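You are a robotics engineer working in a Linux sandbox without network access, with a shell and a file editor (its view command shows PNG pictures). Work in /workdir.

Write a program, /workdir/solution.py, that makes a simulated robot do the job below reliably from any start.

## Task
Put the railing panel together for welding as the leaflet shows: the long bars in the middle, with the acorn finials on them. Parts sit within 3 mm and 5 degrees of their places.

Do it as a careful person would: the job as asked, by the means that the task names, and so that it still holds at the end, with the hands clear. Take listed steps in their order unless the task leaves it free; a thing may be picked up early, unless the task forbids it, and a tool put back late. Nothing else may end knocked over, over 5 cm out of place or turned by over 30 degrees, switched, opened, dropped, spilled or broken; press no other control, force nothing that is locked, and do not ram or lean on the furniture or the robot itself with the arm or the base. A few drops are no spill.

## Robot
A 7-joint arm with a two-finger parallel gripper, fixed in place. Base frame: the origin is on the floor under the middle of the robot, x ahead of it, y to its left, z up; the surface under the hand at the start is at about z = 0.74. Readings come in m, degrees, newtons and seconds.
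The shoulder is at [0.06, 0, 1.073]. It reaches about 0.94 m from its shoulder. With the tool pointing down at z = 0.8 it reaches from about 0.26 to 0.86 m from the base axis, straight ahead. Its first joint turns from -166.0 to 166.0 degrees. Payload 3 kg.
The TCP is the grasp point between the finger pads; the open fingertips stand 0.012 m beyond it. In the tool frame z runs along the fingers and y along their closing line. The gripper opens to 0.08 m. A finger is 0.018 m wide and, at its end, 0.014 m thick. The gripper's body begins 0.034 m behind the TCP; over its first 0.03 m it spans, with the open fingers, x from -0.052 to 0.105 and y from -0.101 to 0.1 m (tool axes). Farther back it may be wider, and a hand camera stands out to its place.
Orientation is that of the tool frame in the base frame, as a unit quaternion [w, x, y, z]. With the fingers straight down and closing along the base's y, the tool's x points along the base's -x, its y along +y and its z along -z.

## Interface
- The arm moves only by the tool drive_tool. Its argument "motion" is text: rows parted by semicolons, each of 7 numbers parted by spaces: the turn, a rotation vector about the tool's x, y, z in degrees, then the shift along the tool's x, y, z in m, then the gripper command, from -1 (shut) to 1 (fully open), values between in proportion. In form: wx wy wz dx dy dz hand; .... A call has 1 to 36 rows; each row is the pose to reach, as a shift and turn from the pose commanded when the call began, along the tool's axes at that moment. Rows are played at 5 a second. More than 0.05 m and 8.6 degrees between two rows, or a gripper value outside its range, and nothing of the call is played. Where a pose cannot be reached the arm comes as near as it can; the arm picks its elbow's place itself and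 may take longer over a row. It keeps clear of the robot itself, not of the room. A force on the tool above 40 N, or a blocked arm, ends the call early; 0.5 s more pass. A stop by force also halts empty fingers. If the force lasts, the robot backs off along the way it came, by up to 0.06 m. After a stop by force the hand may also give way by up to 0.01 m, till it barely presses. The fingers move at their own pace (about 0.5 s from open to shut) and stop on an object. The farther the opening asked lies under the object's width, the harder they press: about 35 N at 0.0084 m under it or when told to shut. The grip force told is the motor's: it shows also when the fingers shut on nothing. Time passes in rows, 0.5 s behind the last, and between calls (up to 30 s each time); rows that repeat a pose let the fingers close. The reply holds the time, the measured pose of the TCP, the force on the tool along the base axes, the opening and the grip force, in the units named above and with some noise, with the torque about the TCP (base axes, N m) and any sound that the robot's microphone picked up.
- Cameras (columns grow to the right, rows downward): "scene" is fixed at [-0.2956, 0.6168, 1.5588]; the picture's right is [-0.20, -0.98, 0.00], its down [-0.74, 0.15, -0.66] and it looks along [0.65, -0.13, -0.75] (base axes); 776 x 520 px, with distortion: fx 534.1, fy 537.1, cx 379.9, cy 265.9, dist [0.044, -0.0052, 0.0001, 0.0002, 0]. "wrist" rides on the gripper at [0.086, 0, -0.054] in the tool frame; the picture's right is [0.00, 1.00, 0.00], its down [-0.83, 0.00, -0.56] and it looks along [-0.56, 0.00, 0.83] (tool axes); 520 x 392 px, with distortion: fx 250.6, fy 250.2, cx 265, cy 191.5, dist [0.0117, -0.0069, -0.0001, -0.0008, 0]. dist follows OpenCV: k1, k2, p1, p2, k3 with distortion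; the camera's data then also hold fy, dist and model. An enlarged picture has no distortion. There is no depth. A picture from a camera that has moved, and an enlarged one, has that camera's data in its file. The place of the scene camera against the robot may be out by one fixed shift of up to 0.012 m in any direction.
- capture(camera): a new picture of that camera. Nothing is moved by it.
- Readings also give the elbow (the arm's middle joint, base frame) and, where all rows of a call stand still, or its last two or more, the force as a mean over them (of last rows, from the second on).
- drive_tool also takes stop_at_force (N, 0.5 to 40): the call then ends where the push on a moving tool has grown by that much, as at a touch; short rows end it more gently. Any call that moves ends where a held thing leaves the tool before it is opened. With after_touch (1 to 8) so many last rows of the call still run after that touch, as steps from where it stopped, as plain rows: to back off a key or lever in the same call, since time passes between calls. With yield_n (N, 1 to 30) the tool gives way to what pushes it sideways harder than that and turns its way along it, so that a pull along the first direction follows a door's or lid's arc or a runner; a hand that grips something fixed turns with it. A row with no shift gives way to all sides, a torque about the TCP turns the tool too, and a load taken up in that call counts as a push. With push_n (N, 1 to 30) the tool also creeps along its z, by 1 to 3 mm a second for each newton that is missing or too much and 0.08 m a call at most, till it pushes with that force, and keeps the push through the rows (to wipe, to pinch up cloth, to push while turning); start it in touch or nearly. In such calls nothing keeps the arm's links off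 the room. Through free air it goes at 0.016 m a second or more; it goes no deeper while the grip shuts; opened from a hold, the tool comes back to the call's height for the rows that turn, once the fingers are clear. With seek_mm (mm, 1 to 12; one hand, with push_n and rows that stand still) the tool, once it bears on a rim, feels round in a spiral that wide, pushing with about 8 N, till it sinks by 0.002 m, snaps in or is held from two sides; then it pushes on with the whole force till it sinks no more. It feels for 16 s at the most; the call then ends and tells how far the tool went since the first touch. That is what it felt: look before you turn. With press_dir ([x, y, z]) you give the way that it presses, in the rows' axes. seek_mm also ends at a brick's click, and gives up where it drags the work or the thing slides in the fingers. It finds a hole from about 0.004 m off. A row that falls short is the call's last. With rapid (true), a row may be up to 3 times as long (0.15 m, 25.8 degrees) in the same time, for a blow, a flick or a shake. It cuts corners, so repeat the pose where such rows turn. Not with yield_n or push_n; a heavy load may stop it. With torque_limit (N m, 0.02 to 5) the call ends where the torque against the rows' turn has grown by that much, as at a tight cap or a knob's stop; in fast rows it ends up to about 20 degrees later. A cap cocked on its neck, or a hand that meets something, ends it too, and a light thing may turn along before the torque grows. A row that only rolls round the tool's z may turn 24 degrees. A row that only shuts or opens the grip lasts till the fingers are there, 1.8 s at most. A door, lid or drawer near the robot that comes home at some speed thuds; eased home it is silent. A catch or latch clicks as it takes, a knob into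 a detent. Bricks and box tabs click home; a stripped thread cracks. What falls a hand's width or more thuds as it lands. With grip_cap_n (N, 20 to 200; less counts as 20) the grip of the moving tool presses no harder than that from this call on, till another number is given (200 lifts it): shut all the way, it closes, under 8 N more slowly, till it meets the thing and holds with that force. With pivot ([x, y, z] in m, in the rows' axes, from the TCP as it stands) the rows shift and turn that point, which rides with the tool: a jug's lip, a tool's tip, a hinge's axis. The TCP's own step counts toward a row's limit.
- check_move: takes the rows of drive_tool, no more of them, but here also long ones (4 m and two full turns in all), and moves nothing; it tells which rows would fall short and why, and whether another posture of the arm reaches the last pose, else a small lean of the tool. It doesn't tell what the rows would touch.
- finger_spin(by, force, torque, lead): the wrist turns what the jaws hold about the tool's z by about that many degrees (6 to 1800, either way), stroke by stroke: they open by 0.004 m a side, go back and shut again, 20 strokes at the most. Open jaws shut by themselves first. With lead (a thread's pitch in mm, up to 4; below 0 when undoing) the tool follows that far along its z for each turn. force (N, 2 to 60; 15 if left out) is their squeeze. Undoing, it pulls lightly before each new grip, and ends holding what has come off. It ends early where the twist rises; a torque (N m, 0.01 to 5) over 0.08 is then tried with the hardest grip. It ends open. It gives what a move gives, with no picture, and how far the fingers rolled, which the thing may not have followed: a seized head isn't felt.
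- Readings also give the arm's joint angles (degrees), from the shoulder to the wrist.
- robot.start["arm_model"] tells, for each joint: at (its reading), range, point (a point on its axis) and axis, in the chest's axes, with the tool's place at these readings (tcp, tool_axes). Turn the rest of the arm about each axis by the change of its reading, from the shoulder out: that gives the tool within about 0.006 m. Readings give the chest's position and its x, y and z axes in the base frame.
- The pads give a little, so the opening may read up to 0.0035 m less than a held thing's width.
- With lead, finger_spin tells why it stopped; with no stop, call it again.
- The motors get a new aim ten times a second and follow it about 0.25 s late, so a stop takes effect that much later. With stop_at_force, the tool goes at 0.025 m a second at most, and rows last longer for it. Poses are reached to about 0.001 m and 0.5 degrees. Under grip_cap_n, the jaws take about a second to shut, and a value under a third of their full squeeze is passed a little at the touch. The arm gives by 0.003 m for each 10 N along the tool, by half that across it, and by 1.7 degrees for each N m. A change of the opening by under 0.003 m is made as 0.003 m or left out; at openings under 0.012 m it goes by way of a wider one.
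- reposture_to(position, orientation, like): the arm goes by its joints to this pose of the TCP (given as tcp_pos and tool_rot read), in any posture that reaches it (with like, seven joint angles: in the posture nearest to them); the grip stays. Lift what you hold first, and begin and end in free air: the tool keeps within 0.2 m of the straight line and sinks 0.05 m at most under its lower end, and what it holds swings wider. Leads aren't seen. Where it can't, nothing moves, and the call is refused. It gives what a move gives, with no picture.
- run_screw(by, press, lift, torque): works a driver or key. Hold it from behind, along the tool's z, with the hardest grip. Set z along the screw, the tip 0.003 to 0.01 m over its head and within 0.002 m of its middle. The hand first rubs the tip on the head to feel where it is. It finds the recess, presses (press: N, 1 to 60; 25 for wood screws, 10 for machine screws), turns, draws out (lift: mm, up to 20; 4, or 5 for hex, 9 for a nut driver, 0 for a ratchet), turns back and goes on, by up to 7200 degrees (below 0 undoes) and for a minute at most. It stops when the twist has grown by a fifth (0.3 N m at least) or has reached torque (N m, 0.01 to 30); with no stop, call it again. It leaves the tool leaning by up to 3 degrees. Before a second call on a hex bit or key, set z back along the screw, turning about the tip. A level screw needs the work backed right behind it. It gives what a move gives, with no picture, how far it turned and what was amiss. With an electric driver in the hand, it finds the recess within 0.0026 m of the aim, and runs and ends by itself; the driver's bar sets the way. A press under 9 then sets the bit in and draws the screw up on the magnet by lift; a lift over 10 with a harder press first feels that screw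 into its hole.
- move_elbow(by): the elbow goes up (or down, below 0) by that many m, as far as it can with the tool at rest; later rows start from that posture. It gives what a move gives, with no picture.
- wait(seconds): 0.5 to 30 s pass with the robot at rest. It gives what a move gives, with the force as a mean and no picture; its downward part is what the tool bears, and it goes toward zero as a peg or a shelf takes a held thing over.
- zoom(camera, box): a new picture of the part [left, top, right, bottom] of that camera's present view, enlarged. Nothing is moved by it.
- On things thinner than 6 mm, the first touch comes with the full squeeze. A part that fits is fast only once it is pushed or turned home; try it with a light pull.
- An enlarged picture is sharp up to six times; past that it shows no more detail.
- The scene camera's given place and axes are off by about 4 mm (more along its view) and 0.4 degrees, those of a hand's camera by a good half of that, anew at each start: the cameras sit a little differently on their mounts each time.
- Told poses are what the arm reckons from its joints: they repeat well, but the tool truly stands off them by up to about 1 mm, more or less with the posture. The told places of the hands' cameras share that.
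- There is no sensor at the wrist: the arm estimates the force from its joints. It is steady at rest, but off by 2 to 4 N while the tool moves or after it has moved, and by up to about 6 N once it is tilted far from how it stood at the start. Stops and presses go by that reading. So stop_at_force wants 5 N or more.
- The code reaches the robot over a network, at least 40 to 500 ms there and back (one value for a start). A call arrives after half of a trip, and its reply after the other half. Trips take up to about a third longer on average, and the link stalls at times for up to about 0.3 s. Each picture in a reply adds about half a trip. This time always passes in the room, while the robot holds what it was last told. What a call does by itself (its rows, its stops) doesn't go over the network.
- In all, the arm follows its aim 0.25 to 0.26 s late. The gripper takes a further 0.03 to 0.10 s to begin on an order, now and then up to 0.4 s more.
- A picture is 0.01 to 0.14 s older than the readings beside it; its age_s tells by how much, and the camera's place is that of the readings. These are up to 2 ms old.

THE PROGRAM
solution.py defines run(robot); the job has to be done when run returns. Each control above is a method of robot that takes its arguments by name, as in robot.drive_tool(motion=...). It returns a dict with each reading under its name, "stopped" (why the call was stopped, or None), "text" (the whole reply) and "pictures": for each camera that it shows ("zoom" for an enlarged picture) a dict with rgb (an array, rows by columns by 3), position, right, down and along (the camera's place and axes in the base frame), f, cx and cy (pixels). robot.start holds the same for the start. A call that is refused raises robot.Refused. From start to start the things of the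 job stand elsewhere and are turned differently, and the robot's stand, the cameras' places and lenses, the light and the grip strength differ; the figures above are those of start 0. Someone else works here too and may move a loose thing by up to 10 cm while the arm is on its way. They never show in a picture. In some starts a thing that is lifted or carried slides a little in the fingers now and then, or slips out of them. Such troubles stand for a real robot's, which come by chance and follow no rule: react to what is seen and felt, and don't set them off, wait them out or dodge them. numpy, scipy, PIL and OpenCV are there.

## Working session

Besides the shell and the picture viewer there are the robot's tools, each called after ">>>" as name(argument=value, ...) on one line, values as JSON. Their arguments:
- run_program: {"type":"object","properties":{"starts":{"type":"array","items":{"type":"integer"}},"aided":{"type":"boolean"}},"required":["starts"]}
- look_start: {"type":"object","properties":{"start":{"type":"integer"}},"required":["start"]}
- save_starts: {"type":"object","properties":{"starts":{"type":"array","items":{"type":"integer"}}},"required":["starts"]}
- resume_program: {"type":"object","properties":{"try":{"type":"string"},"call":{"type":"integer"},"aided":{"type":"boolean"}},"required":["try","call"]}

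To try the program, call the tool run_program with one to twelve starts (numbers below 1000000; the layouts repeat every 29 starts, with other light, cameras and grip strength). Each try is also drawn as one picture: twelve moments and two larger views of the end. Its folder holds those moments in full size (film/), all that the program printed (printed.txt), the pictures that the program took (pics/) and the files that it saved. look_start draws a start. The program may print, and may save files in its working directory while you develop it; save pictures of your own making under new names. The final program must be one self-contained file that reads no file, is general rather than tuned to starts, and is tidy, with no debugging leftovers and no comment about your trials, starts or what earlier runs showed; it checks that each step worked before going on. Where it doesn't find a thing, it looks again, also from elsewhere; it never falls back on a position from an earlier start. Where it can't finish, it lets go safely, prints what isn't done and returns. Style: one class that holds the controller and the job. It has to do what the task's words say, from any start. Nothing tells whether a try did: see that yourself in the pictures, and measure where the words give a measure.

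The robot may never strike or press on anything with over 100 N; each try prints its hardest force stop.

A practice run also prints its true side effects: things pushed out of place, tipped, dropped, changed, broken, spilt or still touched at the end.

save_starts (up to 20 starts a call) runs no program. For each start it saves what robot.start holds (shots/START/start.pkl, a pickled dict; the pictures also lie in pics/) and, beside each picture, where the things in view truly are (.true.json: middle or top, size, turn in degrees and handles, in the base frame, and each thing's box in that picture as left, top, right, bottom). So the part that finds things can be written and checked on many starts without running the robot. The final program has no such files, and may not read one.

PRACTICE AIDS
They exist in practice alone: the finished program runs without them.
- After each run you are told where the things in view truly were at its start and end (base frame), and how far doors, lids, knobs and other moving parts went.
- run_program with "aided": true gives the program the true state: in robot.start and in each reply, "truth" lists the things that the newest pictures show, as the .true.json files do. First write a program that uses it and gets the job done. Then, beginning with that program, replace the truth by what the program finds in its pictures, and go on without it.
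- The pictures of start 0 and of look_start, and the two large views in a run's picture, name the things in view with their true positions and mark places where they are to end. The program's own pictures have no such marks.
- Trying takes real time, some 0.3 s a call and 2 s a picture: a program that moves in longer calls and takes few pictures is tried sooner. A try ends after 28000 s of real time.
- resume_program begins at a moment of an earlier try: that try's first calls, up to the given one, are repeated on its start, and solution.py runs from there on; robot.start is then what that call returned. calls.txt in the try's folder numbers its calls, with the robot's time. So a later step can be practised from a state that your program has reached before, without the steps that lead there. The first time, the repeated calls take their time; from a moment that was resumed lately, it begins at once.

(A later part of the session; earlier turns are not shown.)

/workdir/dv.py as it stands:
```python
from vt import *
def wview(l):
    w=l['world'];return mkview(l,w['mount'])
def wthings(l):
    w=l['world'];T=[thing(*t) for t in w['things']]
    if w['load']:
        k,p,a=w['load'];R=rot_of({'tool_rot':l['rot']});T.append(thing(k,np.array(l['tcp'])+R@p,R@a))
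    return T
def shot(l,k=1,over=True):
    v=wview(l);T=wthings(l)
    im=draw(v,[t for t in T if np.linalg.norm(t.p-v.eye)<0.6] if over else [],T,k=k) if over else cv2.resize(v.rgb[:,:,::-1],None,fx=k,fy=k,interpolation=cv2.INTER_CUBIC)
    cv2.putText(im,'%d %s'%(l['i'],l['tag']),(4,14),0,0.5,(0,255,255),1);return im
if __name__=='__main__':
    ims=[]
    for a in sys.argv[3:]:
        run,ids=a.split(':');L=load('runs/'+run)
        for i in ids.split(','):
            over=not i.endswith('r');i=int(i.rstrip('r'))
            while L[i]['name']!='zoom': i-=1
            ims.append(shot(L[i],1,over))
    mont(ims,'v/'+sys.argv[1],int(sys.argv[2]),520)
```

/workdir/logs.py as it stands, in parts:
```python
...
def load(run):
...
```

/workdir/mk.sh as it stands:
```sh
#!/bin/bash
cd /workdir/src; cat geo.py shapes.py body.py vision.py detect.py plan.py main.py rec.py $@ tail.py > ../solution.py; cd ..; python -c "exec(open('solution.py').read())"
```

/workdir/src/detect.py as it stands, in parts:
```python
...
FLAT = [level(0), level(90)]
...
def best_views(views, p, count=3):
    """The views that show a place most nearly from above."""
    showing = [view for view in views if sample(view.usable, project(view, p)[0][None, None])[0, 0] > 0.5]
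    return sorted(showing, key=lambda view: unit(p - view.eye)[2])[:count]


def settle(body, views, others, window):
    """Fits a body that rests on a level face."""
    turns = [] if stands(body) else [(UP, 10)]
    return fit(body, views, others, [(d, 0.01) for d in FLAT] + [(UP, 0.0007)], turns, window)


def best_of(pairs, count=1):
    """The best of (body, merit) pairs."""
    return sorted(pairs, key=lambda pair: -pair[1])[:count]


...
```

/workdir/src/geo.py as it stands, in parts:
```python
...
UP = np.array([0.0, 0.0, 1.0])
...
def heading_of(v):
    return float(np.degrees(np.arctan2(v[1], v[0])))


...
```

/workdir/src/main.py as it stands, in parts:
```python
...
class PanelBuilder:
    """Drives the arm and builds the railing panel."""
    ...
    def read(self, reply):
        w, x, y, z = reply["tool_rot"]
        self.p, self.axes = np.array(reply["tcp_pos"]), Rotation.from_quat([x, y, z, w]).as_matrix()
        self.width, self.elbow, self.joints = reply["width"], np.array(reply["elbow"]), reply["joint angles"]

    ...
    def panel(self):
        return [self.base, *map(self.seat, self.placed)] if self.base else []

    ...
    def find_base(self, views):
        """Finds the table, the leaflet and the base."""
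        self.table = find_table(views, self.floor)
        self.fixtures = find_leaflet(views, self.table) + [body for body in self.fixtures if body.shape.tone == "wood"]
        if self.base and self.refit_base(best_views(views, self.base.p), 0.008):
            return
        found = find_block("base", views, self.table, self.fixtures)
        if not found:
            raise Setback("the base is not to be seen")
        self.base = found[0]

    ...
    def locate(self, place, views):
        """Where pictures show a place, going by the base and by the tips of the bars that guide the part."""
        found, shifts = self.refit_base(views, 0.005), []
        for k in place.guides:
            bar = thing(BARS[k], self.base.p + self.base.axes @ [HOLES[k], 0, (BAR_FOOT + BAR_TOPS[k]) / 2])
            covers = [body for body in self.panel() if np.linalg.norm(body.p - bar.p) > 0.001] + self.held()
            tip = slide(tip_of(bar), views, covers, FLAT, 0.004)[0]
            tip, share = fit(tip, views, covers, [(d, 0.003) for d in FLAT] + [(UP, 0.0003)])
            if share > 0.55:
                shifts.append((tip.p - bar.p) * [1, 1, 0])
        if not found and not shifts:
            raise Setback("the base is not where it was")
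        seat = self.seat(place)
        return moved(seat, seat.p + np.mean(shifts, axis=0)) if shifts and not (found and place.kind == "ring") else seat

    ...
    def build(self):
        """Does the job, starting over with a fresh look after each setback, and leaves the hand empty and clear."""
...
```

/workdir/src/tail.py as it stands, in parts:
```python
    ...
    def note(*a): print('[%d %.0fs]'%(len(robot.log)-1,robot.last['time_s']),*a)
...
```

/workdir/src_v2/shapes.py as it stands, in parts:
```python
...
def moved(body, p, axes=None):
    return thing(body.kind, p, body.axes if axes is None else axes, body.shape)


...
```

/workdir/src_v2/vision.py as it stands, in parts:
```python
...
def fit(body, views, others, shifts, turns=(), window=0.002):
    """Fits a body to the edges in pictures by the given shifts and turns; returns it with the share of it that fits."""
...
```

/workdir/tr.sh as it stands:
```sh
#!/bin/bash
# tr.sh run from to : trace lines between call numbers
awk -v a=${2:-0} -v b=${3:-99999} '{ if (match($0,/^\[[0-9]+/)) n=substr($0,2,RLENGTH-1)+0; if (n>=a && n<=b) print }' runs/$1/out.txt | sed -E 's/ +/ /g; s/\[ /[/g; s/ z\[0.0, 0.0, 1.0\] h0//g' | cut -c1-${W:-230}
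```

View /workdir/v/a.png

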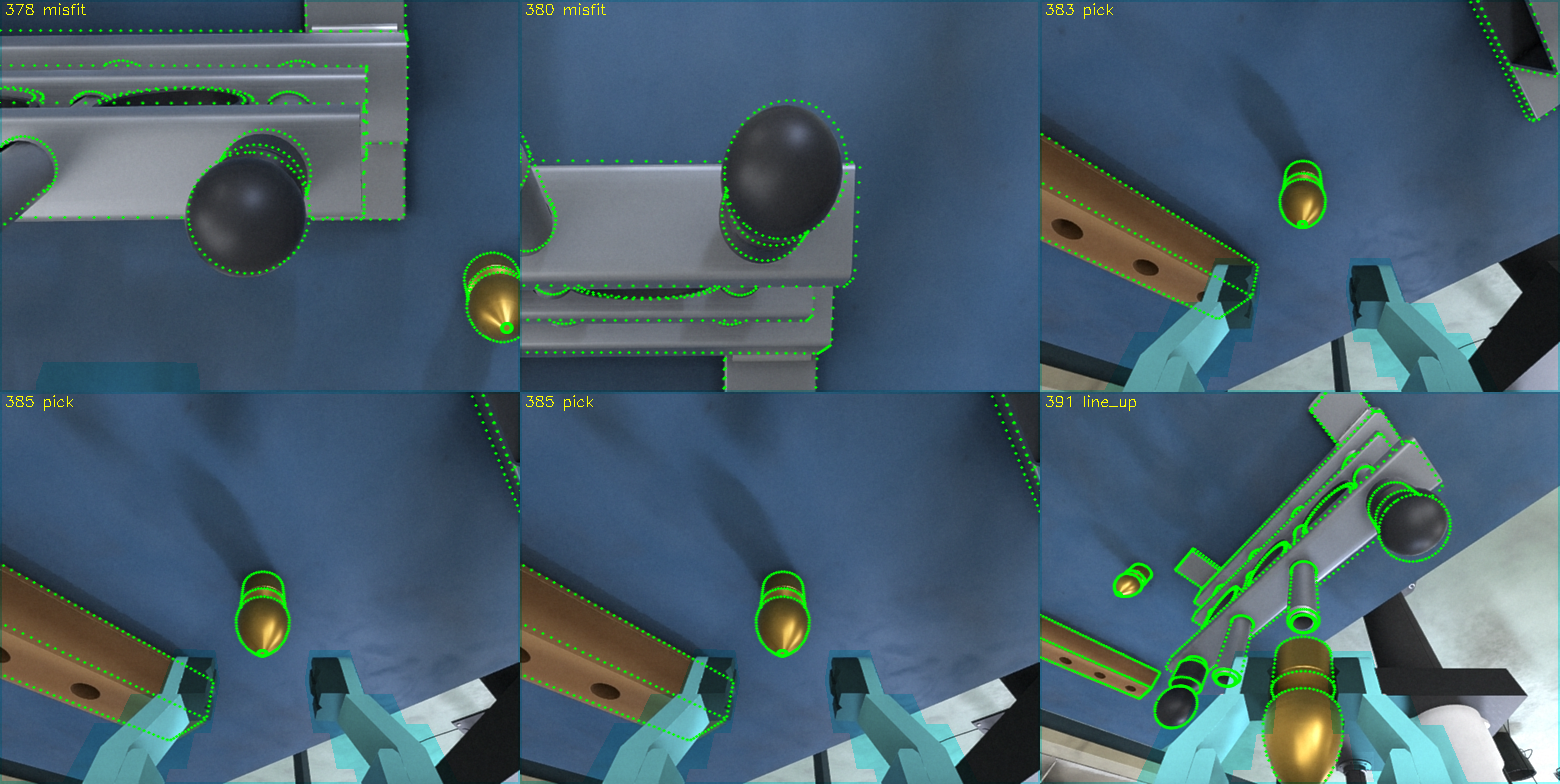

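```bash
cd /workdir && python - <<'E'
from dv import *
for s in (3,4,5):
    L=load('runs/009_start%d'%s);last=None;out=[]
    for l in L:
        if 'world' in l:
            b=[t for t in l['world']['things'] if t[0]=='base']
            if b:
                v=(round(b[0][1][0]*1e3,1),round(b[0][1][1]*1e3,1),round(heading_of(b[0][2][:,0]),2))
                if v!=last: out.append('%d:%.1f,%.1f,%.2f'%(l['i'],*v));last=v
    print(s,' '.join(out))
E
```

```text
3 14:506.2,332.8,135.57 27:505.1,330.2,135.42 90:504.7,330.4,135.49 110:504.7,330.5,135.53 130:504.6,330.1,135.45 150:504.7,330.4,135.46 172:505.1,330.1,135.43 192:504.3,329.7,135.46 212:505.1,330.4,135.48 232:505.3,330.3,135.50 246:505.1,329.9,135.49 274:505.0,330.0,135.48 294:504.8,329.6,135.46 314:504.6,329.9,135.41 328:504.6,330.3,135.31 355:504.9,330.1,135.42 378:503.1,329.2,134.69 398:502.4,328.5,134.22 422:505.1,330.1,135.41 461:505.2,330.1,135.35 477:504.9,329.8,135.38 501:505.1,330.2,135.34
4 14:441.7,289.6,126.90 27:441.6,292.8,127.17 90:441.9,292.7,127.22 110:442.1,293.0,127.30 130:442.2,292.6,127.13 150:442.2,293.0,127.34 171:441.8,291.6,127.09 192:442.1,292.6,127.16 212:441.7,292.0,127.14 233:442.4,292.9,127.35 247:442.3,292.4,127.19 277:442.1,292.3,127.18 300:441.8,292.0,127.18 320:441.8,292.4,127.14 336:441.7,292.5,127.17 366:442.0,292.4,127.12 389:442.4,292.7,127.32 411:441.9,292.2,127.12 455:441.4,292.5,127.12 476:441.2,292.3,127.17
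5 16:276.6,429.2,135.06 28:276.2,426.0,135.22 91:276.1,425.8,135.17 111:276.3,426.0,135.32 131:276.0,425.9,135.16 152:276.1,426.2,135.26 173:276.1,426.2,135.20 190:276.1,425.6,135.19 197:276.0,425.6,135.15 217:276.1,425.7,135.18 239:276.1,426.3,135.23 257:276.1,425.7,135.22 272:275.2,425.3,135.08 303:275.5,425.2,135.26 312:275.8,425.4,135.14 340:275.5,425.7,135.30 360:275.7,424.9,135.22 380:275.2,425.8,135.30 400:275.1,425.2,135.10 414:275.2,425.2,135.16 429:275.4,425.3,135.14 449:275.4,425.3,135.19
```

```bash
cd /workdir && cat > ed.py <<'E'
def sub(f,a,b,n=1):
    s=open('/workdir/src/'+f).read(); assert s.count(a)>=1,(f,a); open('/workdir/src/'+f,'w').write(s.replace(a,b) if n==0 else s.replace(a,b,n))
def swap(f,name,new,indent='    '):
    """replace a def (method if indent) by new text"""
    import re
    s=open('/workdir/src/'+f).read()
    a=s.index('\n'+indent+'def '+name+'(')+1
    m=re.search(r'\n\n'+(indent+r'(def |# )' if indent else r'\n\S'),s[a:])
    b=a+m.start()+1 if m else len(s)
    open('/workdir/src/'+f,'w').write(s[:a]+new.lstrip('\n')+s[b:])
E
python - <<'E'
from ed import *
M='main.py'
swap(M,'refit_base','''
    def refit_base(self, views):
        """Measures the base again near where it was; false if it is not there."""
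        start = moved(self.base, np.append(self.base.p[:2], self.floor))
        base, share = fit(start, views, self.panel()[1:], [(d, 0.001) for d in FLAT] + [(UP, 0.0007)], [(UP, 0.12)], 0.005)
        if share < 0.6:
            base, share = best_of([(base, share + 0.05), settle(start, views, self.panel()[1:], 0.008)])[0]
        if share > 0.5:
            self.base = base
        return share > 0.5
''')
sub(M,'self.refit_base(best_views(views, self.base.p), 0.008)','self.refit_base(best_views(views, self.base.p))')
sub(M,'self.refit_base(views, 0.005)','self.refit_base(views)')
E
cat > src/drops.py <<'E'


def job(robot):
    """dev: opens the gripper at random moments of a carry"""
    rng=np.random.default_rng(int(abs(robot.start['tcp_pos'][0]*1e4+robot.start['tcp_pos'][1]*1e7+robot.start['pictures']['wrist']['f']*1e3))+SEED)
    B=PanelBuilder(robot);inner=robot._r
    st=Record(rows=0,at=None,load=False,done={})
    class Wrap:
        def __getattr__(s,n): return getattr(inner,n)
        def drive_tool(s,motion,**k):
            rows=[r.split() for r in motion.split(';')]
            if B.load and not st.load:
                kind=B.load.kind;st.rows=0;st.at=None
                if st.done.get(kind,0)<1 and rng.random()<DROP.get(kind,0): st.at=int(rng.integers(4,34))
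            st.load=bool(B.load)
            if B.load and st.at is not None and 'stop_at_force' not in k:
                if st.rows+len(rows)>st.at:
                    j=st.at-st.rows;kind=B.load.kind;st.done[kind]=st.done.get(kind,0)+1;st.at=None
                    rows=(rows+[list(rows[-1]) for _ in range(3)])[:min(j+3,36)]
                    for r in rows[j:]: r[6]='%.3f'%min((B.width+0.008)/0.04-1,1)
                    inner.drive_tool(motion='; '.join(' '.join(r) for r in rows))
                    r=inner.drive_tool(motion='0 0 0 0 0 0 %s'%rows[-1][6]);r['stopped']='the held thing left the tool'
                    note('DROP',kind,robot.tag,np.array(r['tcp_pos'])*1e3);return r
                st.rows+=len(rows)
            return inner.drive_tool(motion=motion,**k)
    robot._r=Wrap()
    B.build()
SEED=0
DROP={'long bar':.3,'short bar':.3,'sleeve':.3,'rail':.6,'ring':.5,'ball finial':.6,'acorn finial':.6}
E
./mk.sh drops.py; cat logs.py
```

```text
import pickle,glob,cv2,numpy as np,os
def load(run):
    if not os.path.isdir(run): run=glob.glob('runs/%03d_*'%int(run))[0]
    L=pickle.load(open(run+'/log.pkl','rb'))
    files=sorted(glob.glob(run+'/pics/*.png'));k=0
    for i,l in enumerate(L):
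        l['i']=i;l['run']=run
        for c in sorted(l['pics']):
            if k<len(files): l['pics'][c]['file']=files[k]
            k+=1
    return L
def pic(l,c=None):
    p=dict(l['pics'][c or sorted(l['pics'])[-1]]);p['rgb']=cv2.imread(p['file'])[:,:,::-1].copy();return p
def bgr(l,label=True):
    im=pic(l)['rgb'][:,:,::-1].copy()
    if label: cv2.putText(im,'%d %s'%(l['i'],l['tag']),(4,14),0,0.5,(0,255,255),1)
    return im
```

>>> run_program(starts=[29,30,31,32,33,34,35,36])

```text
start 29: the program ran to its end; ended at 1066 s after 497 calls; force stops 0; side effects: none; picture: runs/010_start29/film.png
truly, at the start (base frame, m): railing base middle [0.476, 0.41, 0.758], turned 144.0 degrees; short round bar middle [0.198, 0.629, 0.82], turned -45.0 degrees; spacer sleeve middle [0.432, 0.716, 0.752], turned -168.0 degrees; ball finial middle [0.484, 0.634, 0.763], turned 21.0 degrees; long round bar middle [0.304, 0.735, 0.834], turned -45.0 degrees; spacer sleeve middle [0.277, 0.551, 0.752], turned 169.0 degrees; acorn finial middle [0.275, 0.793, 0.764], turned 149.0 degrees; long round bar middle [0.233, 0.665, 0.834], turned -45.0 degrees; spacer sleeve middle [0.072, 0.576, 0.752], turned 3.0 degrees; acorn finial middle [0.517, 0.681, 0.764], turned -102.0 degrees; short round bar middle [0.269, 0.7, 0.82], turned -45.0 degrees; spacer sleeve middle [0.216, 0.534, 0.752], turned -44.0 degrees; ball finial middle [0.342, 0.63, 0.763], turned -150.0 degrees; drilled rail middle [0.748, 0.391, 0.747], turned 143.0 degrees; drilled rail middle [0.7, 0.191, 0.747], turned 45.0 degrees; tube ring middle [0.647, 0.235, 0.764], turned -82.0 degrees
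truly, at the end (base frame, m): railing base middle [0.476, 0.41, 0.758], turned 144.0 degrees; short round bar middle [0.374, 0.307, 0.748], turned 45.0 degrees; spacer sleeve middle [0.432, 0.716, 0.752], turned -168.0 degrees; ball finial middle [0.484, 0.634, 0.763], turned 21.0 degrees; long round bar middle [0.45, 0.429, 0.838], turned -51.0 degrees; spacer sleeve middle [0.277, 0.551, 0.752], turned 169.0 degrees; acorn finial middle [0.275, 0.793, 0.764], turned 149.0 degrees; long round bar middle [0.503, 0.39, 0.838], turned -51.0 degrees; spacer sleeve middle [0.072, 0.576, 0.752], turned 3.0 degrees; acorn finial middle [0.517, 0.681, 0.764], turned -102.0 degrees; short round bar middle [0.556, 0.351, 0.824], turned -36.0 degrees; spacer sleeve middle [0.216, 0.534, 0.752], turned -44.0 degrees; ball finial middle [0.342, 0.63, 0.763], turned -150.0 degrees; drilled rail middle [0.748, 0.391, 0.747], turned 143.0 degrees; drilled rail middle [0.7, 0.191, 0.747], turned 45.0 degrees; tube ring middle [0.489, 0.188, 0.764], turned -68.0 degrees
Setback: the short bar slipped out of the fingers.
Setback: no short bar is to be seen.
Setback: the arm was stopped on its way.
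Setback: the base is not where it was.
Setback: no short bar is to be seen.
Setback: the base is not where it was.
Setback: the base is not where it was.
Setback: the hand met something on its way to the short bar.
Setback: the base is not where it was.
Not done: short bar, sleeve, sleeve, sleeve, sleeve, rail, ring, ring, ring, rail, ball finial, ball finial, acorn finial, acorn finial

start 30: the program ran to its end; ended at 5604 s after 1569 calls; force stops 1, the hardest at 40 N; side effects: rail ring2 was dropped, not set down; rail sleeve0 was dropped, not set down; rail sleeve2 was dropped, not set down; rail sleeve1 was dropped, not set down; picture: runs/010_start30/film.png
truly, at the start (base frame, m): railing base middle [0.456, 0.342, 0.758], turned -180.0 degrees; short round bar middle [0.198, 0.559, 0.82], turned -45.0 degrees; spacer sleeve middle [0.285, 0.503, 0.752], turned -130.0 degrees; ball finial middle [0.433, 0.678, 0.763], turned -44.0 degrees; long round bar middle [0.304, 0.665, 0.834], turned -45.0 degrees; spacer sleeve middle [0.426, 0.59, 0.752], turned 13.0 degrees; acorn finial middle [0.627, 0.459, 0.764], turned -5.0 degrees; long round bar middle [0.233, 0.594, 0.834], turned -45.0 degrees; spacer sleeve middle [0.264, 0.429, 0.752], turned 12.0 degrees; acorn finial middle [0.485, 0.616, 0.764], turned 27.0 degrees; short round bar middle [0.269, 0.629, 0.82], turned -45.0 degrees; spacer sleeve middle [0.183, 0.441, 0.752], turned -163.0 degrees; ball finial middle [0.317, 0.814, 0.763], turned 160.0 degrees; drilled rail middle [0.642, 0.184, 0.747], turned -124.0 degrees; drilled rail middle [0.835, 0.221, 0.747], turned -152.0 degrees; tube ring middle [0.579, 0.026, 0.764], turned -52.0 degrees
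truly, at the end (base frame, m): railing base middle [0.457, 0.342, 0.758], turned -180.0 degrees; short round bar middle [0.358, 0.341, 0.824], turned -90.0 degrees; spacer sleeve middle [0.424, 0.341, 0.788], turned -129.0 degrees; ball finial middle [0.433, 0.678, 0.763], turned -44.0 degrees; long round bar middle [0.49, 0.342, 0.838], turned -45.0 degrees; spacer sleeve middle [0.49, 0.342, 0.788], turned 14.0 degrees; acorn finial middle [0.63, 0.46, 0.764], turned -3.0 degrees; long round bar middle [0.424, 0.341, 0.838], turned -43.0 degrees; spacer sleeve middle [0.556, 0.342, 0.788], turned 149.0 degrees; acorn finial middle [0.485, 0.616, 0.764], turned 27.0 degrees; short round bar middle [0.556, 0.342, 0.824], turned -123.0 degrees; spacer sleeve middle [0.358, 0.341, 0.788], turned -113.0 degrees; ball finial middle [0.317, 0.814, 0.763], turned 160.0 degrees; drilled rail middle [0.457, 0.342, 0.808], turned -180.0 degrees; drilled rail middle [0.835, 0.221, 0.747], turned -152.0 degrees; tube ring middle [0.39, 0.341, 0.84], turned -179.0 degrees
Setback: the short bar slipped out of the fingers.
Setback: the sleeve slipped out of the fingers.
Setback: the ring slipped out of the fingers.
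Setback: no ring is to be seen.
Setback: no ring is to be seen.
Setback: no ring is to be seen.
Setback: no ring is to be seen.
Setback: no ring is to be seen.
Setback: no ring is to be seen.
Setback: no ring is to be seen.
Setback: no ring is to be seen.
Not done: ring, rail, ball finial, ball finial, acorn finial, acorn finial

start 31: the program ran to its end; ended at 962 s after 526 calls; force stops 0; side effects: none; picture: runs/010_start31/film.png
truly, at the start (base frame, m): railing base middle [0.589, 0.245, 0.758], turned 63.0 degrees; short round bar middle [0.198, 0.488, 0.82], turned -45.0 degrees; spacer sleeve middle [0.381, 0.255, 0.752], turned 3.0 degrees; ball finial middle [0.502, 0.533, 0.763], turned -77.0 degrees; long round bar middle [0.304, 0.594, 0.834], turned -45.0 degrees; spacer sleeve middle [0.411, 0.638, 0.752], turned -20.0 degrees; acorn finial middle [0.369, 0.566, 0.764], turned -51.0 degrees; long round bar middle [0.233, 0.523, 0.834], turned -45.0 degrees; spacer sleeve middle [0.302, 0.476, 0.752], turned -166.0 degrees; acorn finial middle [0.558, 0.631, 0.764], turned 142.0 degrees; short round bar middle [0.269, 0.559, 0.82], turned -45.0 degrees; spacer sleeve middle [0.457, 0.03, 0.752], turned 69.0 degrees; ball finial middle [0.444, 0.421, 0.763], turned -138.0 degrees; drilled rail middle [0.658, 0.118, 0.747], turned 44.0 degrees; drilled rail middle [0.665, 0.035, 0.747], turned 48.0 degrees; tube ring middle [0.811, -0.14, 0.764], turned 137.0 degrees
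truly, at the end (base frame, m): railing base middle [0.589, 0.245, 0.758], turned 63.0 degrees; short round bar middle [0.371, 0.354, 0.748], turned 49.0 degrees; spacer sleeve middle [0.381, 0.255, 0.752], turned 3.0 degrees; ball finial middle [0.502, 0.533, 0.763], turned -77.0 degrees; long round bar middle [0.605, 0.274, 0.838], turned 178.0 degrees; spacer sleeve middle [0.411, 0.638, 0.752], turned -20.0 degrees; acorn finial middle [0.369, 0.567, 0.764], turned -50.0 degrees; long round bar middle [0.574, 0.215, 0.838], turned -58.0 degrees; spacer sleeve middle [0.302, 0.476, 0.752], turned -166.0 degrees; acorn finial middle [0.558, 0.631, 0.764], turned 142.0 degrees; short round bar middle [0.544, 0.157, 0.824], turned -117.0 degrees; spacer sleeve middle [0.457, 0.03, 0.752], turned 69.0 degrees; ball finial middle [0.444, 0.421, 0.763], turned -138.0 degrees; drilled rail middle [0.658, 0.118, 0.747], turned 44.0 degrees; drilled rail middle [0.681, 0.008, 0.747], turned 46.0 degrees; tube ring middle [0.811, -0.14, 0.764], turned 137.0 degrees
Setback: the long bar slipped out of the fingers.
Setback: the short bar slipped out of the fingers.
Setback: the base is not where it was.
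Setback: the base is not where it was.
Setback: the base is not where it was.
Setback: the base is not where it was.
Setback: the base is not where it was.
Setback: the base is not where it was.
Setback: the base is not where it was.
Setback: the base is not where it was.
Not done: short bar, sleeve, sleeve, sleeve, sleeve, rail, ring, ring, ring, rail, ball finial, ball finial, acorn finial, acorn finial

start 32: the program ran to its end; ended at 8655 s after 1813 calls; force stops 0; side effects: none; picture: runs/010_start32/film.png
truly, at the start (base frame, m): railing base middle [0.504, 0.33, 0.758], turned -45.0 degrees; short round bar middle [0.233, 0.594, 0.82], turned -45.0 degrees; spacer sleeve middle [0.395, 0.558, 0.752], turned 42.0 degrees; ball finial middle [0.512, 0.577, 0.763], turned 24.0 degrees; long round bar middle [0.339, 0.7, 0.834], turned -45.0 degrees; spacer sleeve middle [0.178, 0.483, 0.752], turned 57.0 degrees; acorn finial middle [0.441, 0.518, 0.764], turned -139.0 degrees; long round bar middle [0.269, 0.629, 0.834], turned -45.0 degrees; spacer sleeve middle [0.566, 0.495, 0.752], turned 31.0 degrees; acorn finial middle [0.322, 0.521, 0.764], turned -26.0 degrees; short round bar middle [0.304, 0.665, 0.82], turned -45.0 degrees; spacer sleeve middle [0.456, 0.23, 0.752], turned 144.0 degrees; ball finial middle [0.371, 0.74, 0.763], turned -178.0 degrees; drilled rail middle [0.694, 0.334, 0.747], turned -29.0 degrees; drilled rail middle [0.72, 0.133, 0.747], turned 46.0 degrees; tube ring middle [0.479, 0.174, 0.764], turned 114.0 degrees
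truly, at the end (base frame, m): railing base middle [0.504, 0.33, 0.758], turned -45.0 degrees; short round bar middle [0.574, 0.26, 0.824], turned -33.0 degrees; spacer sleeve middle [0.527, 0.306, 0.788], turned 41.0 degrees; ball finial middle [0.512, 0.577, 0.763], turned 24.0 degrees; long round bar middle [0.481, 0.353, 0.838], turned -44.0 degrees; spacer sleeve middle [0.575, 0.26, 0.788], turned 69.0 degrees; acorn finial middle [0.441, 0.518, 0.764], turned -139.0 degrees; long round bar middle [0.527, 0.306, 0.838], turned -45.0 degrees; spacer sleeve middle [0.48, 0.352, 0.788], turned 36.0 degrees; acorn finial middle [0.322, 0.521, 0.764], turned -26.0 degrees; short round bar middle [0.433, 0.399, 0.824], turned -45.0 degrees; spacer sleeve middle [0.434, 0.399, 0.788], turned 177.0 degrees; ball finial middle [0.371, 0.74, 0.763], turned -178.0 degrees; drilled rail middle [0.504, 0.329, 0.808], turned -45.0 degrees; drilled rail middle [0.539, 0.366, 0.753], turned 133.0 degrees; tube ring middle [0.504, 0.33, 0.84], turned 135.0 degrees
out of the fingers.
Setback: the rail slipped out of the fingers.
Setback: the ring slipped out of the fingers.
Setback: something new lies next to the ring.
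Setback: something new lies next to the ring.
Setback: something new lies next to the ring.
Setback: the hand cannot get at the ring.
Setback: the hand cannot get at the ring.
Setback: no ring is to be seen.
Setback: no ring is to be seen.
Setback: no ring is to be seen.
Setback: no ring is to be seen.
Setback: no ring is to be seen.
Setback: no ring is to be seen.
Not done: ring, rail, ball finial, ball finial, acorn finial, acorn finial

start 33: the program ran to its end; ended at 2463 s after 868 calls; force stops 0; side effects: none; picture: runs/010_start33/film.png
truly, at the start (base frame, m): railing base middle [0.442, 0.292, 0.758], turned 127.0 degrees; short round bar middle [0.198, 0.559, 0.82], turned -45.0 degrees; spacer sleeve middle [0.52, 0.502, 0.752], turned 177.0 degrees; ball finial middle [0.372, 0.618, 0.763], turned -109.0 degrees; long round bar middle [0.304, 0.665, 0.834], turned -45.0 degrees; spacer sleeve middle [0.109, 0.486, 0.752], turned -106.0 degrees; acorn finial middle [0.582, 0.536, 0.764], turned 34.0 degrees; long round bar middle [0.233, 0.594, 0.834], turned -45.0 degrees; spacer sleeve middle [0.2, 0.393, 0.752], turned -177.0 degrees; acorn finial middle [0.467, 0.554, 0.764], turned -51.0 degrees; short round bar middle [0.269, 0.629, 0.82], turned -45.0 degrees; spacer sleeve middle [0.199, 0.491, 0.752], turned 150.0 degrees; ball finial middle [0.198, 0.705, 0.763], turned -15.0 degrees; drilled rail middle [0.628, 0.375, 0.747], turned -79.0 degrees; drilled rail middle [0.695, 0.2, 0.747], turned 59.0 degrees; tube ring middle [0.597, -0.014, 0.764], turned -70.0 degrees
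truly, at the end (base frame, m): 
tback: the sleeve slipped out of the fingers.
Setback: the rail slipped out of the fingers.
Setback: the ring slipped out of the fingers.
Setback: the ball finial slipped out of the fingers.
Setback: the ball finial slipped out of the fingers.
Setback: the hand cannot get at the ball finial.
Setback: the hand cannot get at the ball finial.
Setback: the hand cannot get at the ball finial.
Setback: the hand cannot get at the ball finial.
Setback: the hand cannot get at the ball finial.
Setback: the hand cannot get at the ball finial.
Not done: ball finial, ball finial, acorn finial, acorn finial

start 34: the program ran to its end; ended at 930 s after 499 calls; force stops 0; side effects: none; picture: runs/010_start34/film.png
truly, at the start (base frame, m): railing base middle [0.276, 0.426, 0.758], turned 135.0 degrees; short round bar middle [0.056, 0.629, 0.82], turned -45.0 degrees; spacer sleeve middle [0.109, 0.529, 0.752], turned 31.0 degrees; ball finial middle [0.358, 0.672, 0.763], turned -132.0 degrees; long round bar middle [0.162, 0.735, 0.834], turned -45.0 degrees; spacer sleeve middle [0.387, 0.626, 0.752], turned -149.0 degrees; acorn finial middle [0.486, 0.57, 0.764], turned 174.0 degrees; long round bar middle [0.092, 0.665, 0.834], turned -45.0 degrees; spacer sleeve middle [0.366, 0.543, 0.752], turned 89.0 degrees; acorn finial middle [0.29, 0.585, 0.764], turned 91.0 degrees; short round bar middle [0.127, 0.7, 0.82], turned -45.0 degrees; spacer sleeve middle [0.263, 0.738, 0.752], turned 4.0 degrees; ball finial middle [0.48, 0.494, 0.763], turned 169.0 degrees; drilled rail middle [0.538, 0.338, 0.747], turned -142.0 degrees; drilled rail middle [0.561, 0.198, 0.747], turned -155.0 degrees; tube ring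 middle [0.221, 0.331, 0.764], turned -2.0 degrees
truly, at the end (base frame, m): railing base middle [0.276, 0.426, 0.758], turned 135.0 degrees; short round bar middle [0.346, 0.356, 0.824], turned -45.0 degrees; spacer sleeve middle [0.346, 0.356, 0.788], turned 16.0 degrees; ball finial middle [0.205, 0.496, 0.909], turned -132.0 degrees; long round bar middle [0.252, 0.45, 0.839], turned -45.0 degrees; spacer sleeve middle [0.253, 0.449, 0.788], turned -148.0 degrees; acorn finial middle [0.253, 0.45, 0.938], turned 141.0 degrees; long round bar middle [0.3, 0.403, 0.838], turned -44.0 degrees; spacer sleeve middle [0.3, 0.402, 0.788], turned 104.0 degrees; acorn finial middle [0.3, 0.403, 0.938], turned 91.0 degrees; short round bar middle [0.206, 0.496, 0.824], turned -42.0 degrees; spacer sleeve middle [0.205, 0.496, 0.788], turned 10.0 degrees; ball finial middle [0.346, 0.357, 0.909], turned 144.0 degrees; drilled rail middle [0.276, 0.427, 0.872], turned -45.0 degrees; drilled rail middle [0.276, 0.426, 0.808], turned -45.0 degrees; tube ring middle [0.23, 0.473, 0.84], turned -45.0 degrees
Setback: the rail slipped out of the fingers.
Setback: the ring slipped out of the fingers.

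start 35: the program ran to its end; ended at 1054 s after 474 calls; force stops 0; side effects: none; picture: runs/010_start35/film.png
truly, at the start (base frame, m): railing base middle [0.513, 0.298, 0.758], turned 142.0 degrees; short round bar middle [0.163, 0.594, 0.82], turned -45.0 degrees; spacer sleeve middle [0.387, 0.492, 0.752], turned -116.0 degrees; ball finial middle [0.308, 0.773, 0.763], turned -2.0 degrees; long round bar middle [0.269, 0.7, 0.834], turned -45.0 degrees; spacer sleeve middle [0.22, 0.747, 0.752], turned 155.0 degrees; acorn finial middle [0.522, 0.496, 0.764], turned 62.0 degrees; long round bar middle [0.198, 0.629, 0.834], turned -45.0 degrees; spacer sleeve middle [0.156, 0.513, 0.752], turned 161.0 degrees; acorn finial middle [0.358, 0.567, 0.764], turned 0.0 degrees; short round bar middle [0.233, 0.665, 0.82], turned -45.0 degrees; spacer sleeve middle [0.162, 0.448, 0.752], turned -129.0 degrees; ball finial middle [0.254, 0.551, 0.763], turned -61.0 degrees; drilled rail middle [0.349, 0.258, 0.747], turned -54.0 degrees; drilled rail middle [0.718, 0.195, 0.747], turned 37.0 degrees; tube ring middle [0.877, 0.231, 0.764], turned -139.0 degrees
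truly, at the end (base frame, m): railing base middle [0.513, 0.298, 0.758], turned 142.0 degrees; short round bar middle [0.163, 0.594, 0.82], turned -45.0 degrees; spacer sleeve middle [0.387, 0.492, 0.752], turned -116.0 degrees; ball finial middle [0.308, 0.773, 0.763], turned -2.0 degrees; long round bar middle [0.539, 0.277, 0.838], turned -53.0 degrees; spacer sleeve middle [0.22, 0.747, 0.752], turned 155.0 degrees; acorn finial middle [0.522, 0.496, 0.764], turned 62.0 degrees; long round bar middle [0.344, 0.578, 0.83], turned -47.0 degrees; spacer sleeve middle [0.156, 0.513, 0.752], turned 161.0 degrees; acorn finial middle [0.358, 0.567, 0.764], turned 0.0 degrees; short round bar middle [0.233, 0.665, 0.82], turned -45.0 degrees; spacer sleeve middle [0.162, 0.448, 0.752], turned -129.0 degrees; ball finial middle [0.254, 0.551, 0.763], turned -61.0 degrees; drilled rail middle [0.621, -0.027, 0.747], turned -48.0 degrees; drilled rail middle [0.069, 0.68, 0.747], turned -136.0 degrees; tube ring middle [0.877, 0.231, 0.764], turned -139.0 degrees
Setback: the rail slipped out of the fingers.
Setback: the long bar slipped out of the fingers.
Setback: no long bar is to be seen.
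Setback: no long bar is to be seen.
Setback: the long bar is not where it was.
Setback: no long bar is to be seen.
Setback: no long bar is to be seen.
Setback: no long bar is to be seen.
Setback: no long bar is to be seen.
Setback: no long bar is to be seen.
Not done: long bar, short bar, short bar, sleeve, sleeve, sleeve, sleeve, rail, ring, ring, ring, rail, ball finial, ball finial, acorn finial, acorn finial

start 36: the program ran to its end; ended at 1437 s after 625 calls; force stops 0; side effects: rail cross0 was dropped, not set down; rail sleeve1 was dropped, not set down; rail sleeve2 was dropped, not set down; rail sleeve3 was dropped, not set down; picture: runs/010_start36/film.png
truly, at the start (base frame, m): railing base middle [0.489, 0.164, 0.758], turned -136.0 degrees; short round bar middle [0.198, 0.488, 0.82], turned -45.0 degrees; spacer sleeve middle [0.334, 0.196, 0.752], turned 159.0 degrees; ball finial middle [0.44, 0.515, 0.763], turned -168.0 degrees; long round bar middle [0.304, 0.594, 0.834], turned -45.0 degrees; spacer sleeve middle [0.23, 0.61, 0.752], turned 167.0 degrees; acorn finial middle [0.652, 0.346, 0.764], turned 69.0 degrees; long round bar middle [0.233, 0.523, 0.834], turned -45.0 degrees; spacer sleeve middle [0.328, 0.447, 0.752], turned -131.0 degrees; acorn finial middle [0.53, 0.4, 0.764], turned -120.0 degrees; short round bar middle [0.269, 0.559, 0.82], turned -45.0 degrees; spacer sleeve middle [0.274, 0.406, 0.752], turned -174.0 degrees; ball finial middle [0.633, 0.436, 0.763], turned 160.0 degrees; drilled rail middle [0.612, 0.136, 0.747], turned 44.0 degrees; drilled rail middle [0.69, 0.107, 0.747], turned -126.0 degrees; tube ring middle [0.656, -0.007, 0.764], turned -60.0 degrees
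truly, at the end (base frame, m): railing base middle [0.489, 0.164, 0.758], turned -136.0 degrees; ball finial middle [0.44, 0.515, 0.763], turned -168.0 degrees; ball finial middle [0.633, 0.436, 0.763], turned 160.0 degrees; drilled rail middle [0.539, 0.096, 0.747], turned 40.0 degrees; leaflet middle [-0.312, 0.807, 0.873], turned -135.0 degrees
Setback: the short bar slipped out of the fingers.
Setback: the sleeve slipped out of the fingers.
Setback: the rail slipped out of the fingers.
Setback: the hand cannot get at the rail.
Setback: the hand cannot get at the rail.
Setback: the hand cannot get at the rail.
Setback: the hand cannot get at the rail.
Setback: the hand cannot get at the rail.
Setback: the hand cannot get at the rail.
Setback: the hand cannot get at the rail.
Not done: rail, ball finial, ball finial, acorn finial, acorn finial
```

```bash
cd /workdir && python - <<'E'
import re,glob
from logs import *
for f in sorted(glob.glob('runs/0[01][09]_start*/out.txt')):
    kind=None;out=[]
    for l in open(f):
        m=re.search(r'===== (\w+ ?[a-z]*) ',l)
        if m: kind=m.group(1).strip()
        m=re.search(r'release \[(.*?)\] (\S+) (\S+)',l)
        if m and kind in('sleeve','rail'): out.append('%s%.0f(%.0f)'%(kind[0],float(m.group(3))*1e3,float(m.group(1).split()[1])))
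        if 'DROP' in l: out.append('D'+l.split()[3][:2])
    L=load(f[:-8]);snd=[(l['i'],[x for x in l['reply']['text'].split('\n') if 'sound' in x or 'thud' in x or 'hear' in x]) for l in L if 'text' in l['reply']]
    print(f[5:16],' '.join(out),'|',[(i,s[0][:40]) for i,s in snd if s][:8])
E
```

```text
009_start0/ s84(-2) s115(0) s114(0) s93(16) r88(0) r6(0) | [(187, 'heard: thud'), (208, 'heard: thud'), (228, 'heard: thud'), (249, 'heard: thud'), (392, 'heard: thud')]
009_start1/ s87(15) s119(15) s115(1) s85(-2) r88(0) r6(1) | [(222, 'heard: thud'), (242, 'heard: thud'), (262, 'heard: thud')]
009_start2/ s87(15) s120(15) s115(0) | [(210, 'heard: thud'), (230, 'heard: thud')]
009_start3/ s84(-1) s114(1) s115(0) s84(-15) r88(1) r3(0) | [(189, 'heard: thud'), (209, 'heard: thud')]
009_start4/ s87(15) s115(0) s114(1) s86(1) r87(1) r4(1) | [(168, 'heard: thud'), (189, 'heard: thud'), (209, 'heard: thud'), (251, 'heard: thud')]
009_start5/ s95(1) s124(15) s111(0) s87(0) r83(0) | [(194, 'heard: thud'), (214, 'heard: thud'), (253, 'heard: thud')]
010_start29 Dsh | []
010_start30 Dsh s87(15) Dsl s115(1) s113(-1) s63(-59) r83(0) Dri | [(240, 'heard: thud'), (288, 'heard: thud'), (309, 'heard: thud')]
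010_start31 Dlo Dsh | []
010_start32 Dsh s87(0) s114(1) s115(0) s87(-15) Dra r87(0) Dri | [(342, 'heard: thud'), (394, 'heard: thud')]
010_start33 Dsl s86(0) s115(0) s114(-44) s116(-46) s114(-46) s116(-44) Dra s75(-44) s77(-44) s75(-45) s76(-44) r85(0) Dri r9(1) Dba | [(367, 'heard: thud'), (389, 'heard: thud'), (474, 'heard: thud')]
010_start34 s84(-1) s122(16) s111(0) s86(0) Dra r86(0) Dri r9(0) | [(200, 'heard: thud'), (241, 'heard: thud')]
010_start35 Dra Dlo | []
010_start36 Dsh s89(-16) Dsl s119(16) s114(1) s74(-46) s74(-46) r83(1) Dra | [(305, 'heard: thud'), (326, 'heard: thud')]
```

```bash
cd /workdir
grep -h "DROP" runs/010_start3[06]/out.txt; n=$(grep -n "DROP sleeve" runs/010_start33/out.txt | cut -d: -f1); sed -n "$n,+42p" runs/010_start33/out.txt | sed -E 's/ +/ /g; s/\[ /[/g; s/ z\[0.0, 0.0, 1.0\] h0//g' | grep -v "^ \|study" | cut -c1-130
```

```text
[153 281s] DROP short bar line_up [515.5 474.6 933.2]
[254 471s] DROP sleeve line_up [424.8 407.6 963.5]
[396 781s] DROP ring line_up [521.8 424.6 913.2]
[150 276s] DROP short bar line_up [497.2 299.  934.3]
[271 487s] DROP sleeve line_up [420.2 192.5 963.1]
[506 993s] DROP rail line_up [513.9 188.2 964.8]
[208 411s] DROP sleeve line_up [501.8 212.9 955.4]
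Setback: the sleeve slipped out of the fingers.
[238 483s] misfit sleeve inf [0.09, 0.1] [0.6 1.1 -0. ] [0. 0.1 0. ]
[351 1130s] survey cpu 533 missing {'sleeve': 1} ['leaflet', 'tray', 'rack', 'unknown', 'unknown', 'unknown'] base [442. 291.6 739
[351 1130s] ===== sleeve -0.099
[351 1130s] pick sleeve [108.9 485.2 751.5] att [0. 0. -0.] grip [0. 0. 4.] rel [-8.1 0. -0. ] 0.012 0.085
[357 1147s] feel True [0. 0.8 0.3] [2.4, -2.1, -0.1]
[359 1150s] gripped 0.0238 [0.79, 0.79, 0.66, 0.66]
[364 1158s] load [1. 0.3 -0.8] [-0.2 -0. 0. ] True 0.74
[364 1158s] base [0. -0. -0.7] -0.03 tips [-1. 0.4 0. ] [0.85, 0.7]
[364 1158s] release [-8.1 0. 0.2] 0.012 0.0863
[366 1165s] feel True [0. -0.2 -0.4] [-0.6, -0.4, -0.3]
```

```bash
cd /workdir && for s in 29 31; do n=$(grep -n "DROP short" runs/010_start$s/out.txt | cut -d: -f1); sed -n "$n,+26p" runs/010_start$s/out.txt | sed -E 's/ +/ /g; s/\[ /[/g; s/ z\[0.0, 0.0, 1.0\] h0//g' | grep -v "^ " | cut -c1-170; echo; done
```

```text
[132 255s] DROP short bar line_up [479.6 532. 936.2]
Setback: the short bar slipped out of the fingers.
[156 307s] lying short bar False [0.46, 0.42, 0.41, 0.48, 0.47, 0.43, 0.44, 0.47, 0.47, 0.45, 0.42, 0.38, 0.46]
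[160 325s] study [459. 555. 756.6] ['unknown [471. 552. 756.6]'] [0.36]
[164 336s] study [498. 543. 756.6] ['unknown [519. 537. 756.6]'] [0.47]
[168 347s] study [517.7 681.5 766.6] ['acorn finial [517.6 681.7 766.4]'] [0.72]
[172 352s] study [275.7 793.2 766.1] ['acorn finial [275.7 793.1 766.7]'] [0.71]
[176 360s] study [546. 528. 756.6] ['unknown [561. 525. 756.6]'] [0.35]
[180 373s] misfit short bar inf [0.12, 0.13] [2.7 -0.2 0.1] [-0.9 1.8 0. ]
[180 373s] survey cpu 80 missing {'short bar': 1} ['leaflet', 'tray', 'rack', 'unknown', 'unknown', 'unknown'] base [476.5 410.4 741.3] z[0.0, 0.0, 1.0] h144
[180 373s] ===== short bar -0.099
[180 373s] pick short bar [269.2 700. 822.5] att [0. 0. -0.] grip [0. 0. 62.] rel [8.9 0. -0. ] 0.012 0
[185 383s] feel True [-0.1 -0.2 0. ] [-1.4, 1.8, -0.6]
[187 386s] gripped 0.0156 [0.72, 0.72, 0.76, 0.76]
[191 392s] load [-1.2 -0.1 1.8] [-0.1 0.6 0. ] True 0.82
[191 392s] base [0.7 -0.8 0.2] 0.02 tips [0. 0. 0.] [0.73]
[191 392s] release [8.9 -0.6 0.1] 0.012 0
[193 397s] feel True [0.2 0.5 1.7] [-1.9, 1.6, 4.8]
[199 407s] misfit short bar 0.32 [0.7, 0.69] [0.1 0.9 0.4] [0.7 0.5 -0. ]
[199 407s] ===== short bar 0.099
Setback: no short bar is to be seen.
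[221 453s] lying short bar short bar [505.4 546. 750.5] z[-0.96, 0.29, 0.0] h163 [0.49, 0.56, 0.45, 0.45, 0.44, 0.44, 0.46, 0.52, 0.52, 0.43, 0.4, 0.43, 0.42]
[225 471s] study [126. 921. 756.6] [] []
[225 471s] survey cpu 100 missing {} ['leaflet', 'tray', 'rack'] base [476.6 410.4 741.7] z[0.0, 0.0, 1.0] h144
[225 471s] ===== short bar 0.099

[196 348s] DROP short bar line_up [433.8 269.7 932.5]
Setback: the short bar slipped out of the fingers.
[221 402s] lying short bar short bar [460.6 261.4 747.2] z[-0.67, 0.74, 0.0] h132 [0.58, 0.64, 0.64, 0.68, 0.67, 0.66, 0.68, 0.68, 0.67, 0.66, 0.68, 0.67, 0.67]
[221 402s] survey cpu 80 missing {} ['leaflet', 'tray', 'rack'] base [588.6 243.7 739.9] z[0.0, 0.0, 1.0] h63
[221 402s] ===== short bar -0.099
[221 402s] pick short bar [267.9 557.2 821. ] att [0. 0. -0.] grip [0. 0. 62.] rel [-72.4 0. -0. ] 0.012 0
[226 423s] feel True [0.4 0.4 -0.3] [0.7, -2.6, 0.0]
[228 425s] gripped 0.0156 [0.7, 0.7, 0.75, 0.75]
[233 432s] load [-3.3 0.4 2.1] [-0.3 0.5 0. ] True 0.78
[233 432s] base [0.1 0.6 -0.8] -0.06 tips [0. 0. 0.] [0.88]
[233 432s] release [-72.4 -0.5 0.3] 0.012 0
[235 437s] feel False [-0.2 0.4 2.1] [1.0, 0.4, 1.8]
[241 445s] misfit short bar 0.46 [0.62, 0.62] [-0.1 -0.6 1.2] [-0.2 0.2 -0. ]
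[241 445s] ===== short bar 0.099
[241 445s] pick short bar [460.6 261.4 747.2] z[-0.67, 0.74, 0.0] h132 att [-47.8 30. 0. ] grip [11.3 0. 68.5] rel [-42.4 -60. -0. ] 0.003 0
[247 453s] feel True [-0.2 0. -0.2] [2.5, -2.0, 0.8]
[249 455s] gripped 0.015 [0.76, 0.76, 0.88, 0.9]
[254 463s] load [0.2 0.1 -0.3] [0. 0.1 -0. ] True 0.89
Setback: the base is not where it was.
[255 464s] set down short bar [369.6 353.6 747.3] z[-0.75, 0.66, 0.0] h139
[258 470s] load [-2.8 0.1 2.2] [-0.2 -0.5 0. ] True 0.81
[261 475s] feel True [0.5 -0.6 -0.1] [2.8, -0.8, -0.2]
[285 526s] lying short bar short bar [366.3 346.3 747.1] z[-0.76, 0.66, 0.0] h139 [0.65, 0.66, 0.66]
[285 526s] survey cpu 94 missing {} ['leaflet', 'tray', 'rack'] base [588.5 244.3 739.6] z[0.0, 0.0, 1.0] h63
[285 526s] ===== short bar 0.099
```

```bash
cd /workdir && W=120 ./tr.sh 010_start33 400 560 | grep -v "^ \|study\|load\|gripped" | sed -n 8,34p; python dv.py a.png 3 010_start29:218,220,220r 010_start31:253,220 010_start30:330
```

```text
[440 1347s] feel False [0.7 1. 2.5] [1.2, -1.3, -0.3]
[442 1350s] pick sleeve [112.5 647.9 751.9] z[-1.0, 0.08, 0.0] h175 att [-4.6 45. 0. ] grip [4.9 0. 8.9] rel [36.9 -45. 
[447 1359s] feel True [0.3 0.4 -0.4] [1.1, 1.0, -0.9]
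[453 1369s] base [0. 0. 0.] 0.00 tips [-1.8 -1.4 0. ] [0.0, 0.0, 0.76]
[453 1369s] release [36.8 -44.1 0.2] 0.012 0.1145
[455 1373s] feel False [0.8 0.5 37.3] [1.2, -1.6, -3.2]
[459 1376s] base [0. 0. 0.] 0.00 tips [-3.1 -2.6 0. ] [0.0, 0.0, 0.77]
[459 1376s] release [36.8 -45.9 0.1] 0.012 0.116
[461 1381s] feel False [0.1 -0.1 36.4] [0.2, -0.2, -1.2]
[465 1384s] base [0. 0. 0.] 0.00 tips [-2.2 -1.7 0. ] [0.0, 0.0, 0.77]
[465 1384s] release [36.7 -46.1 0.3] 0.012 0.1139
[467 1388s] feel False [0.3 0.2 38.1] [0.6, -1.6, -2.3]
[471 1390s] base [0. 0. 0.] 0.00 tips [-1.4 -1.3 0. ] [0.0, 0.0, 0.78]
[471 1390s] release [36.6 -43.8 0.4] 0.012 0.1156
[473 1396s] feel True [0.1 -0.2 -0.4] [-0.2, -1.9, -1.9]
[480 1410s] misfit sleeve 0.24 [0.59, 0.59] [-0.1 0.7 -0.1] [-0.2 -0.1 0. ]
[480 1410s] ===== sleeve 0.099
[480 1410s] pick rail [695.5 199.2 746.8] z[0.0, 0.0, 1.0] h59 att [238.6 0. -0. ] grip [0. 0. 6.5] rel [-16.6 0. -0. ] 
[486 1439s] feel True [0. 0.8 0.2] [0.6, -1.5, -0.1]
[488 1441s] set down rail [203.1 479.1 746.9] z[0.0, 0.0, 1.0] h163
[488 1441s] DROP rail set_down [203. 478.8 808.7]
Setback: the rail slipped out of the fingers.
[501 1472s] withdraw [34.6, 12.4, 56.9, 109.8, -34.2, 71.1, -66.7]
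[509 1496s] lying rail rail [232.8 479. 747. ] z[0.0, 0.0, 1.0] h157 [0.8, 0.83, 0.83]
[513 1502s] survey cpu 619 missing {} ['leaflet', 'tray', 'rack', 'unknown'] base [441.7 291.5 739.2] z[0.0, 0.0, 1.0] h
[513 1502s] ===== sleeve 0.099
[513 1502s] pick sleeve [620.1 131.9 751.7] z[0.67, 0.75, 0.0] h48 att [228.3 45. 0. ] grip [4.9 0. 8.9] rel [52. -45. -
```

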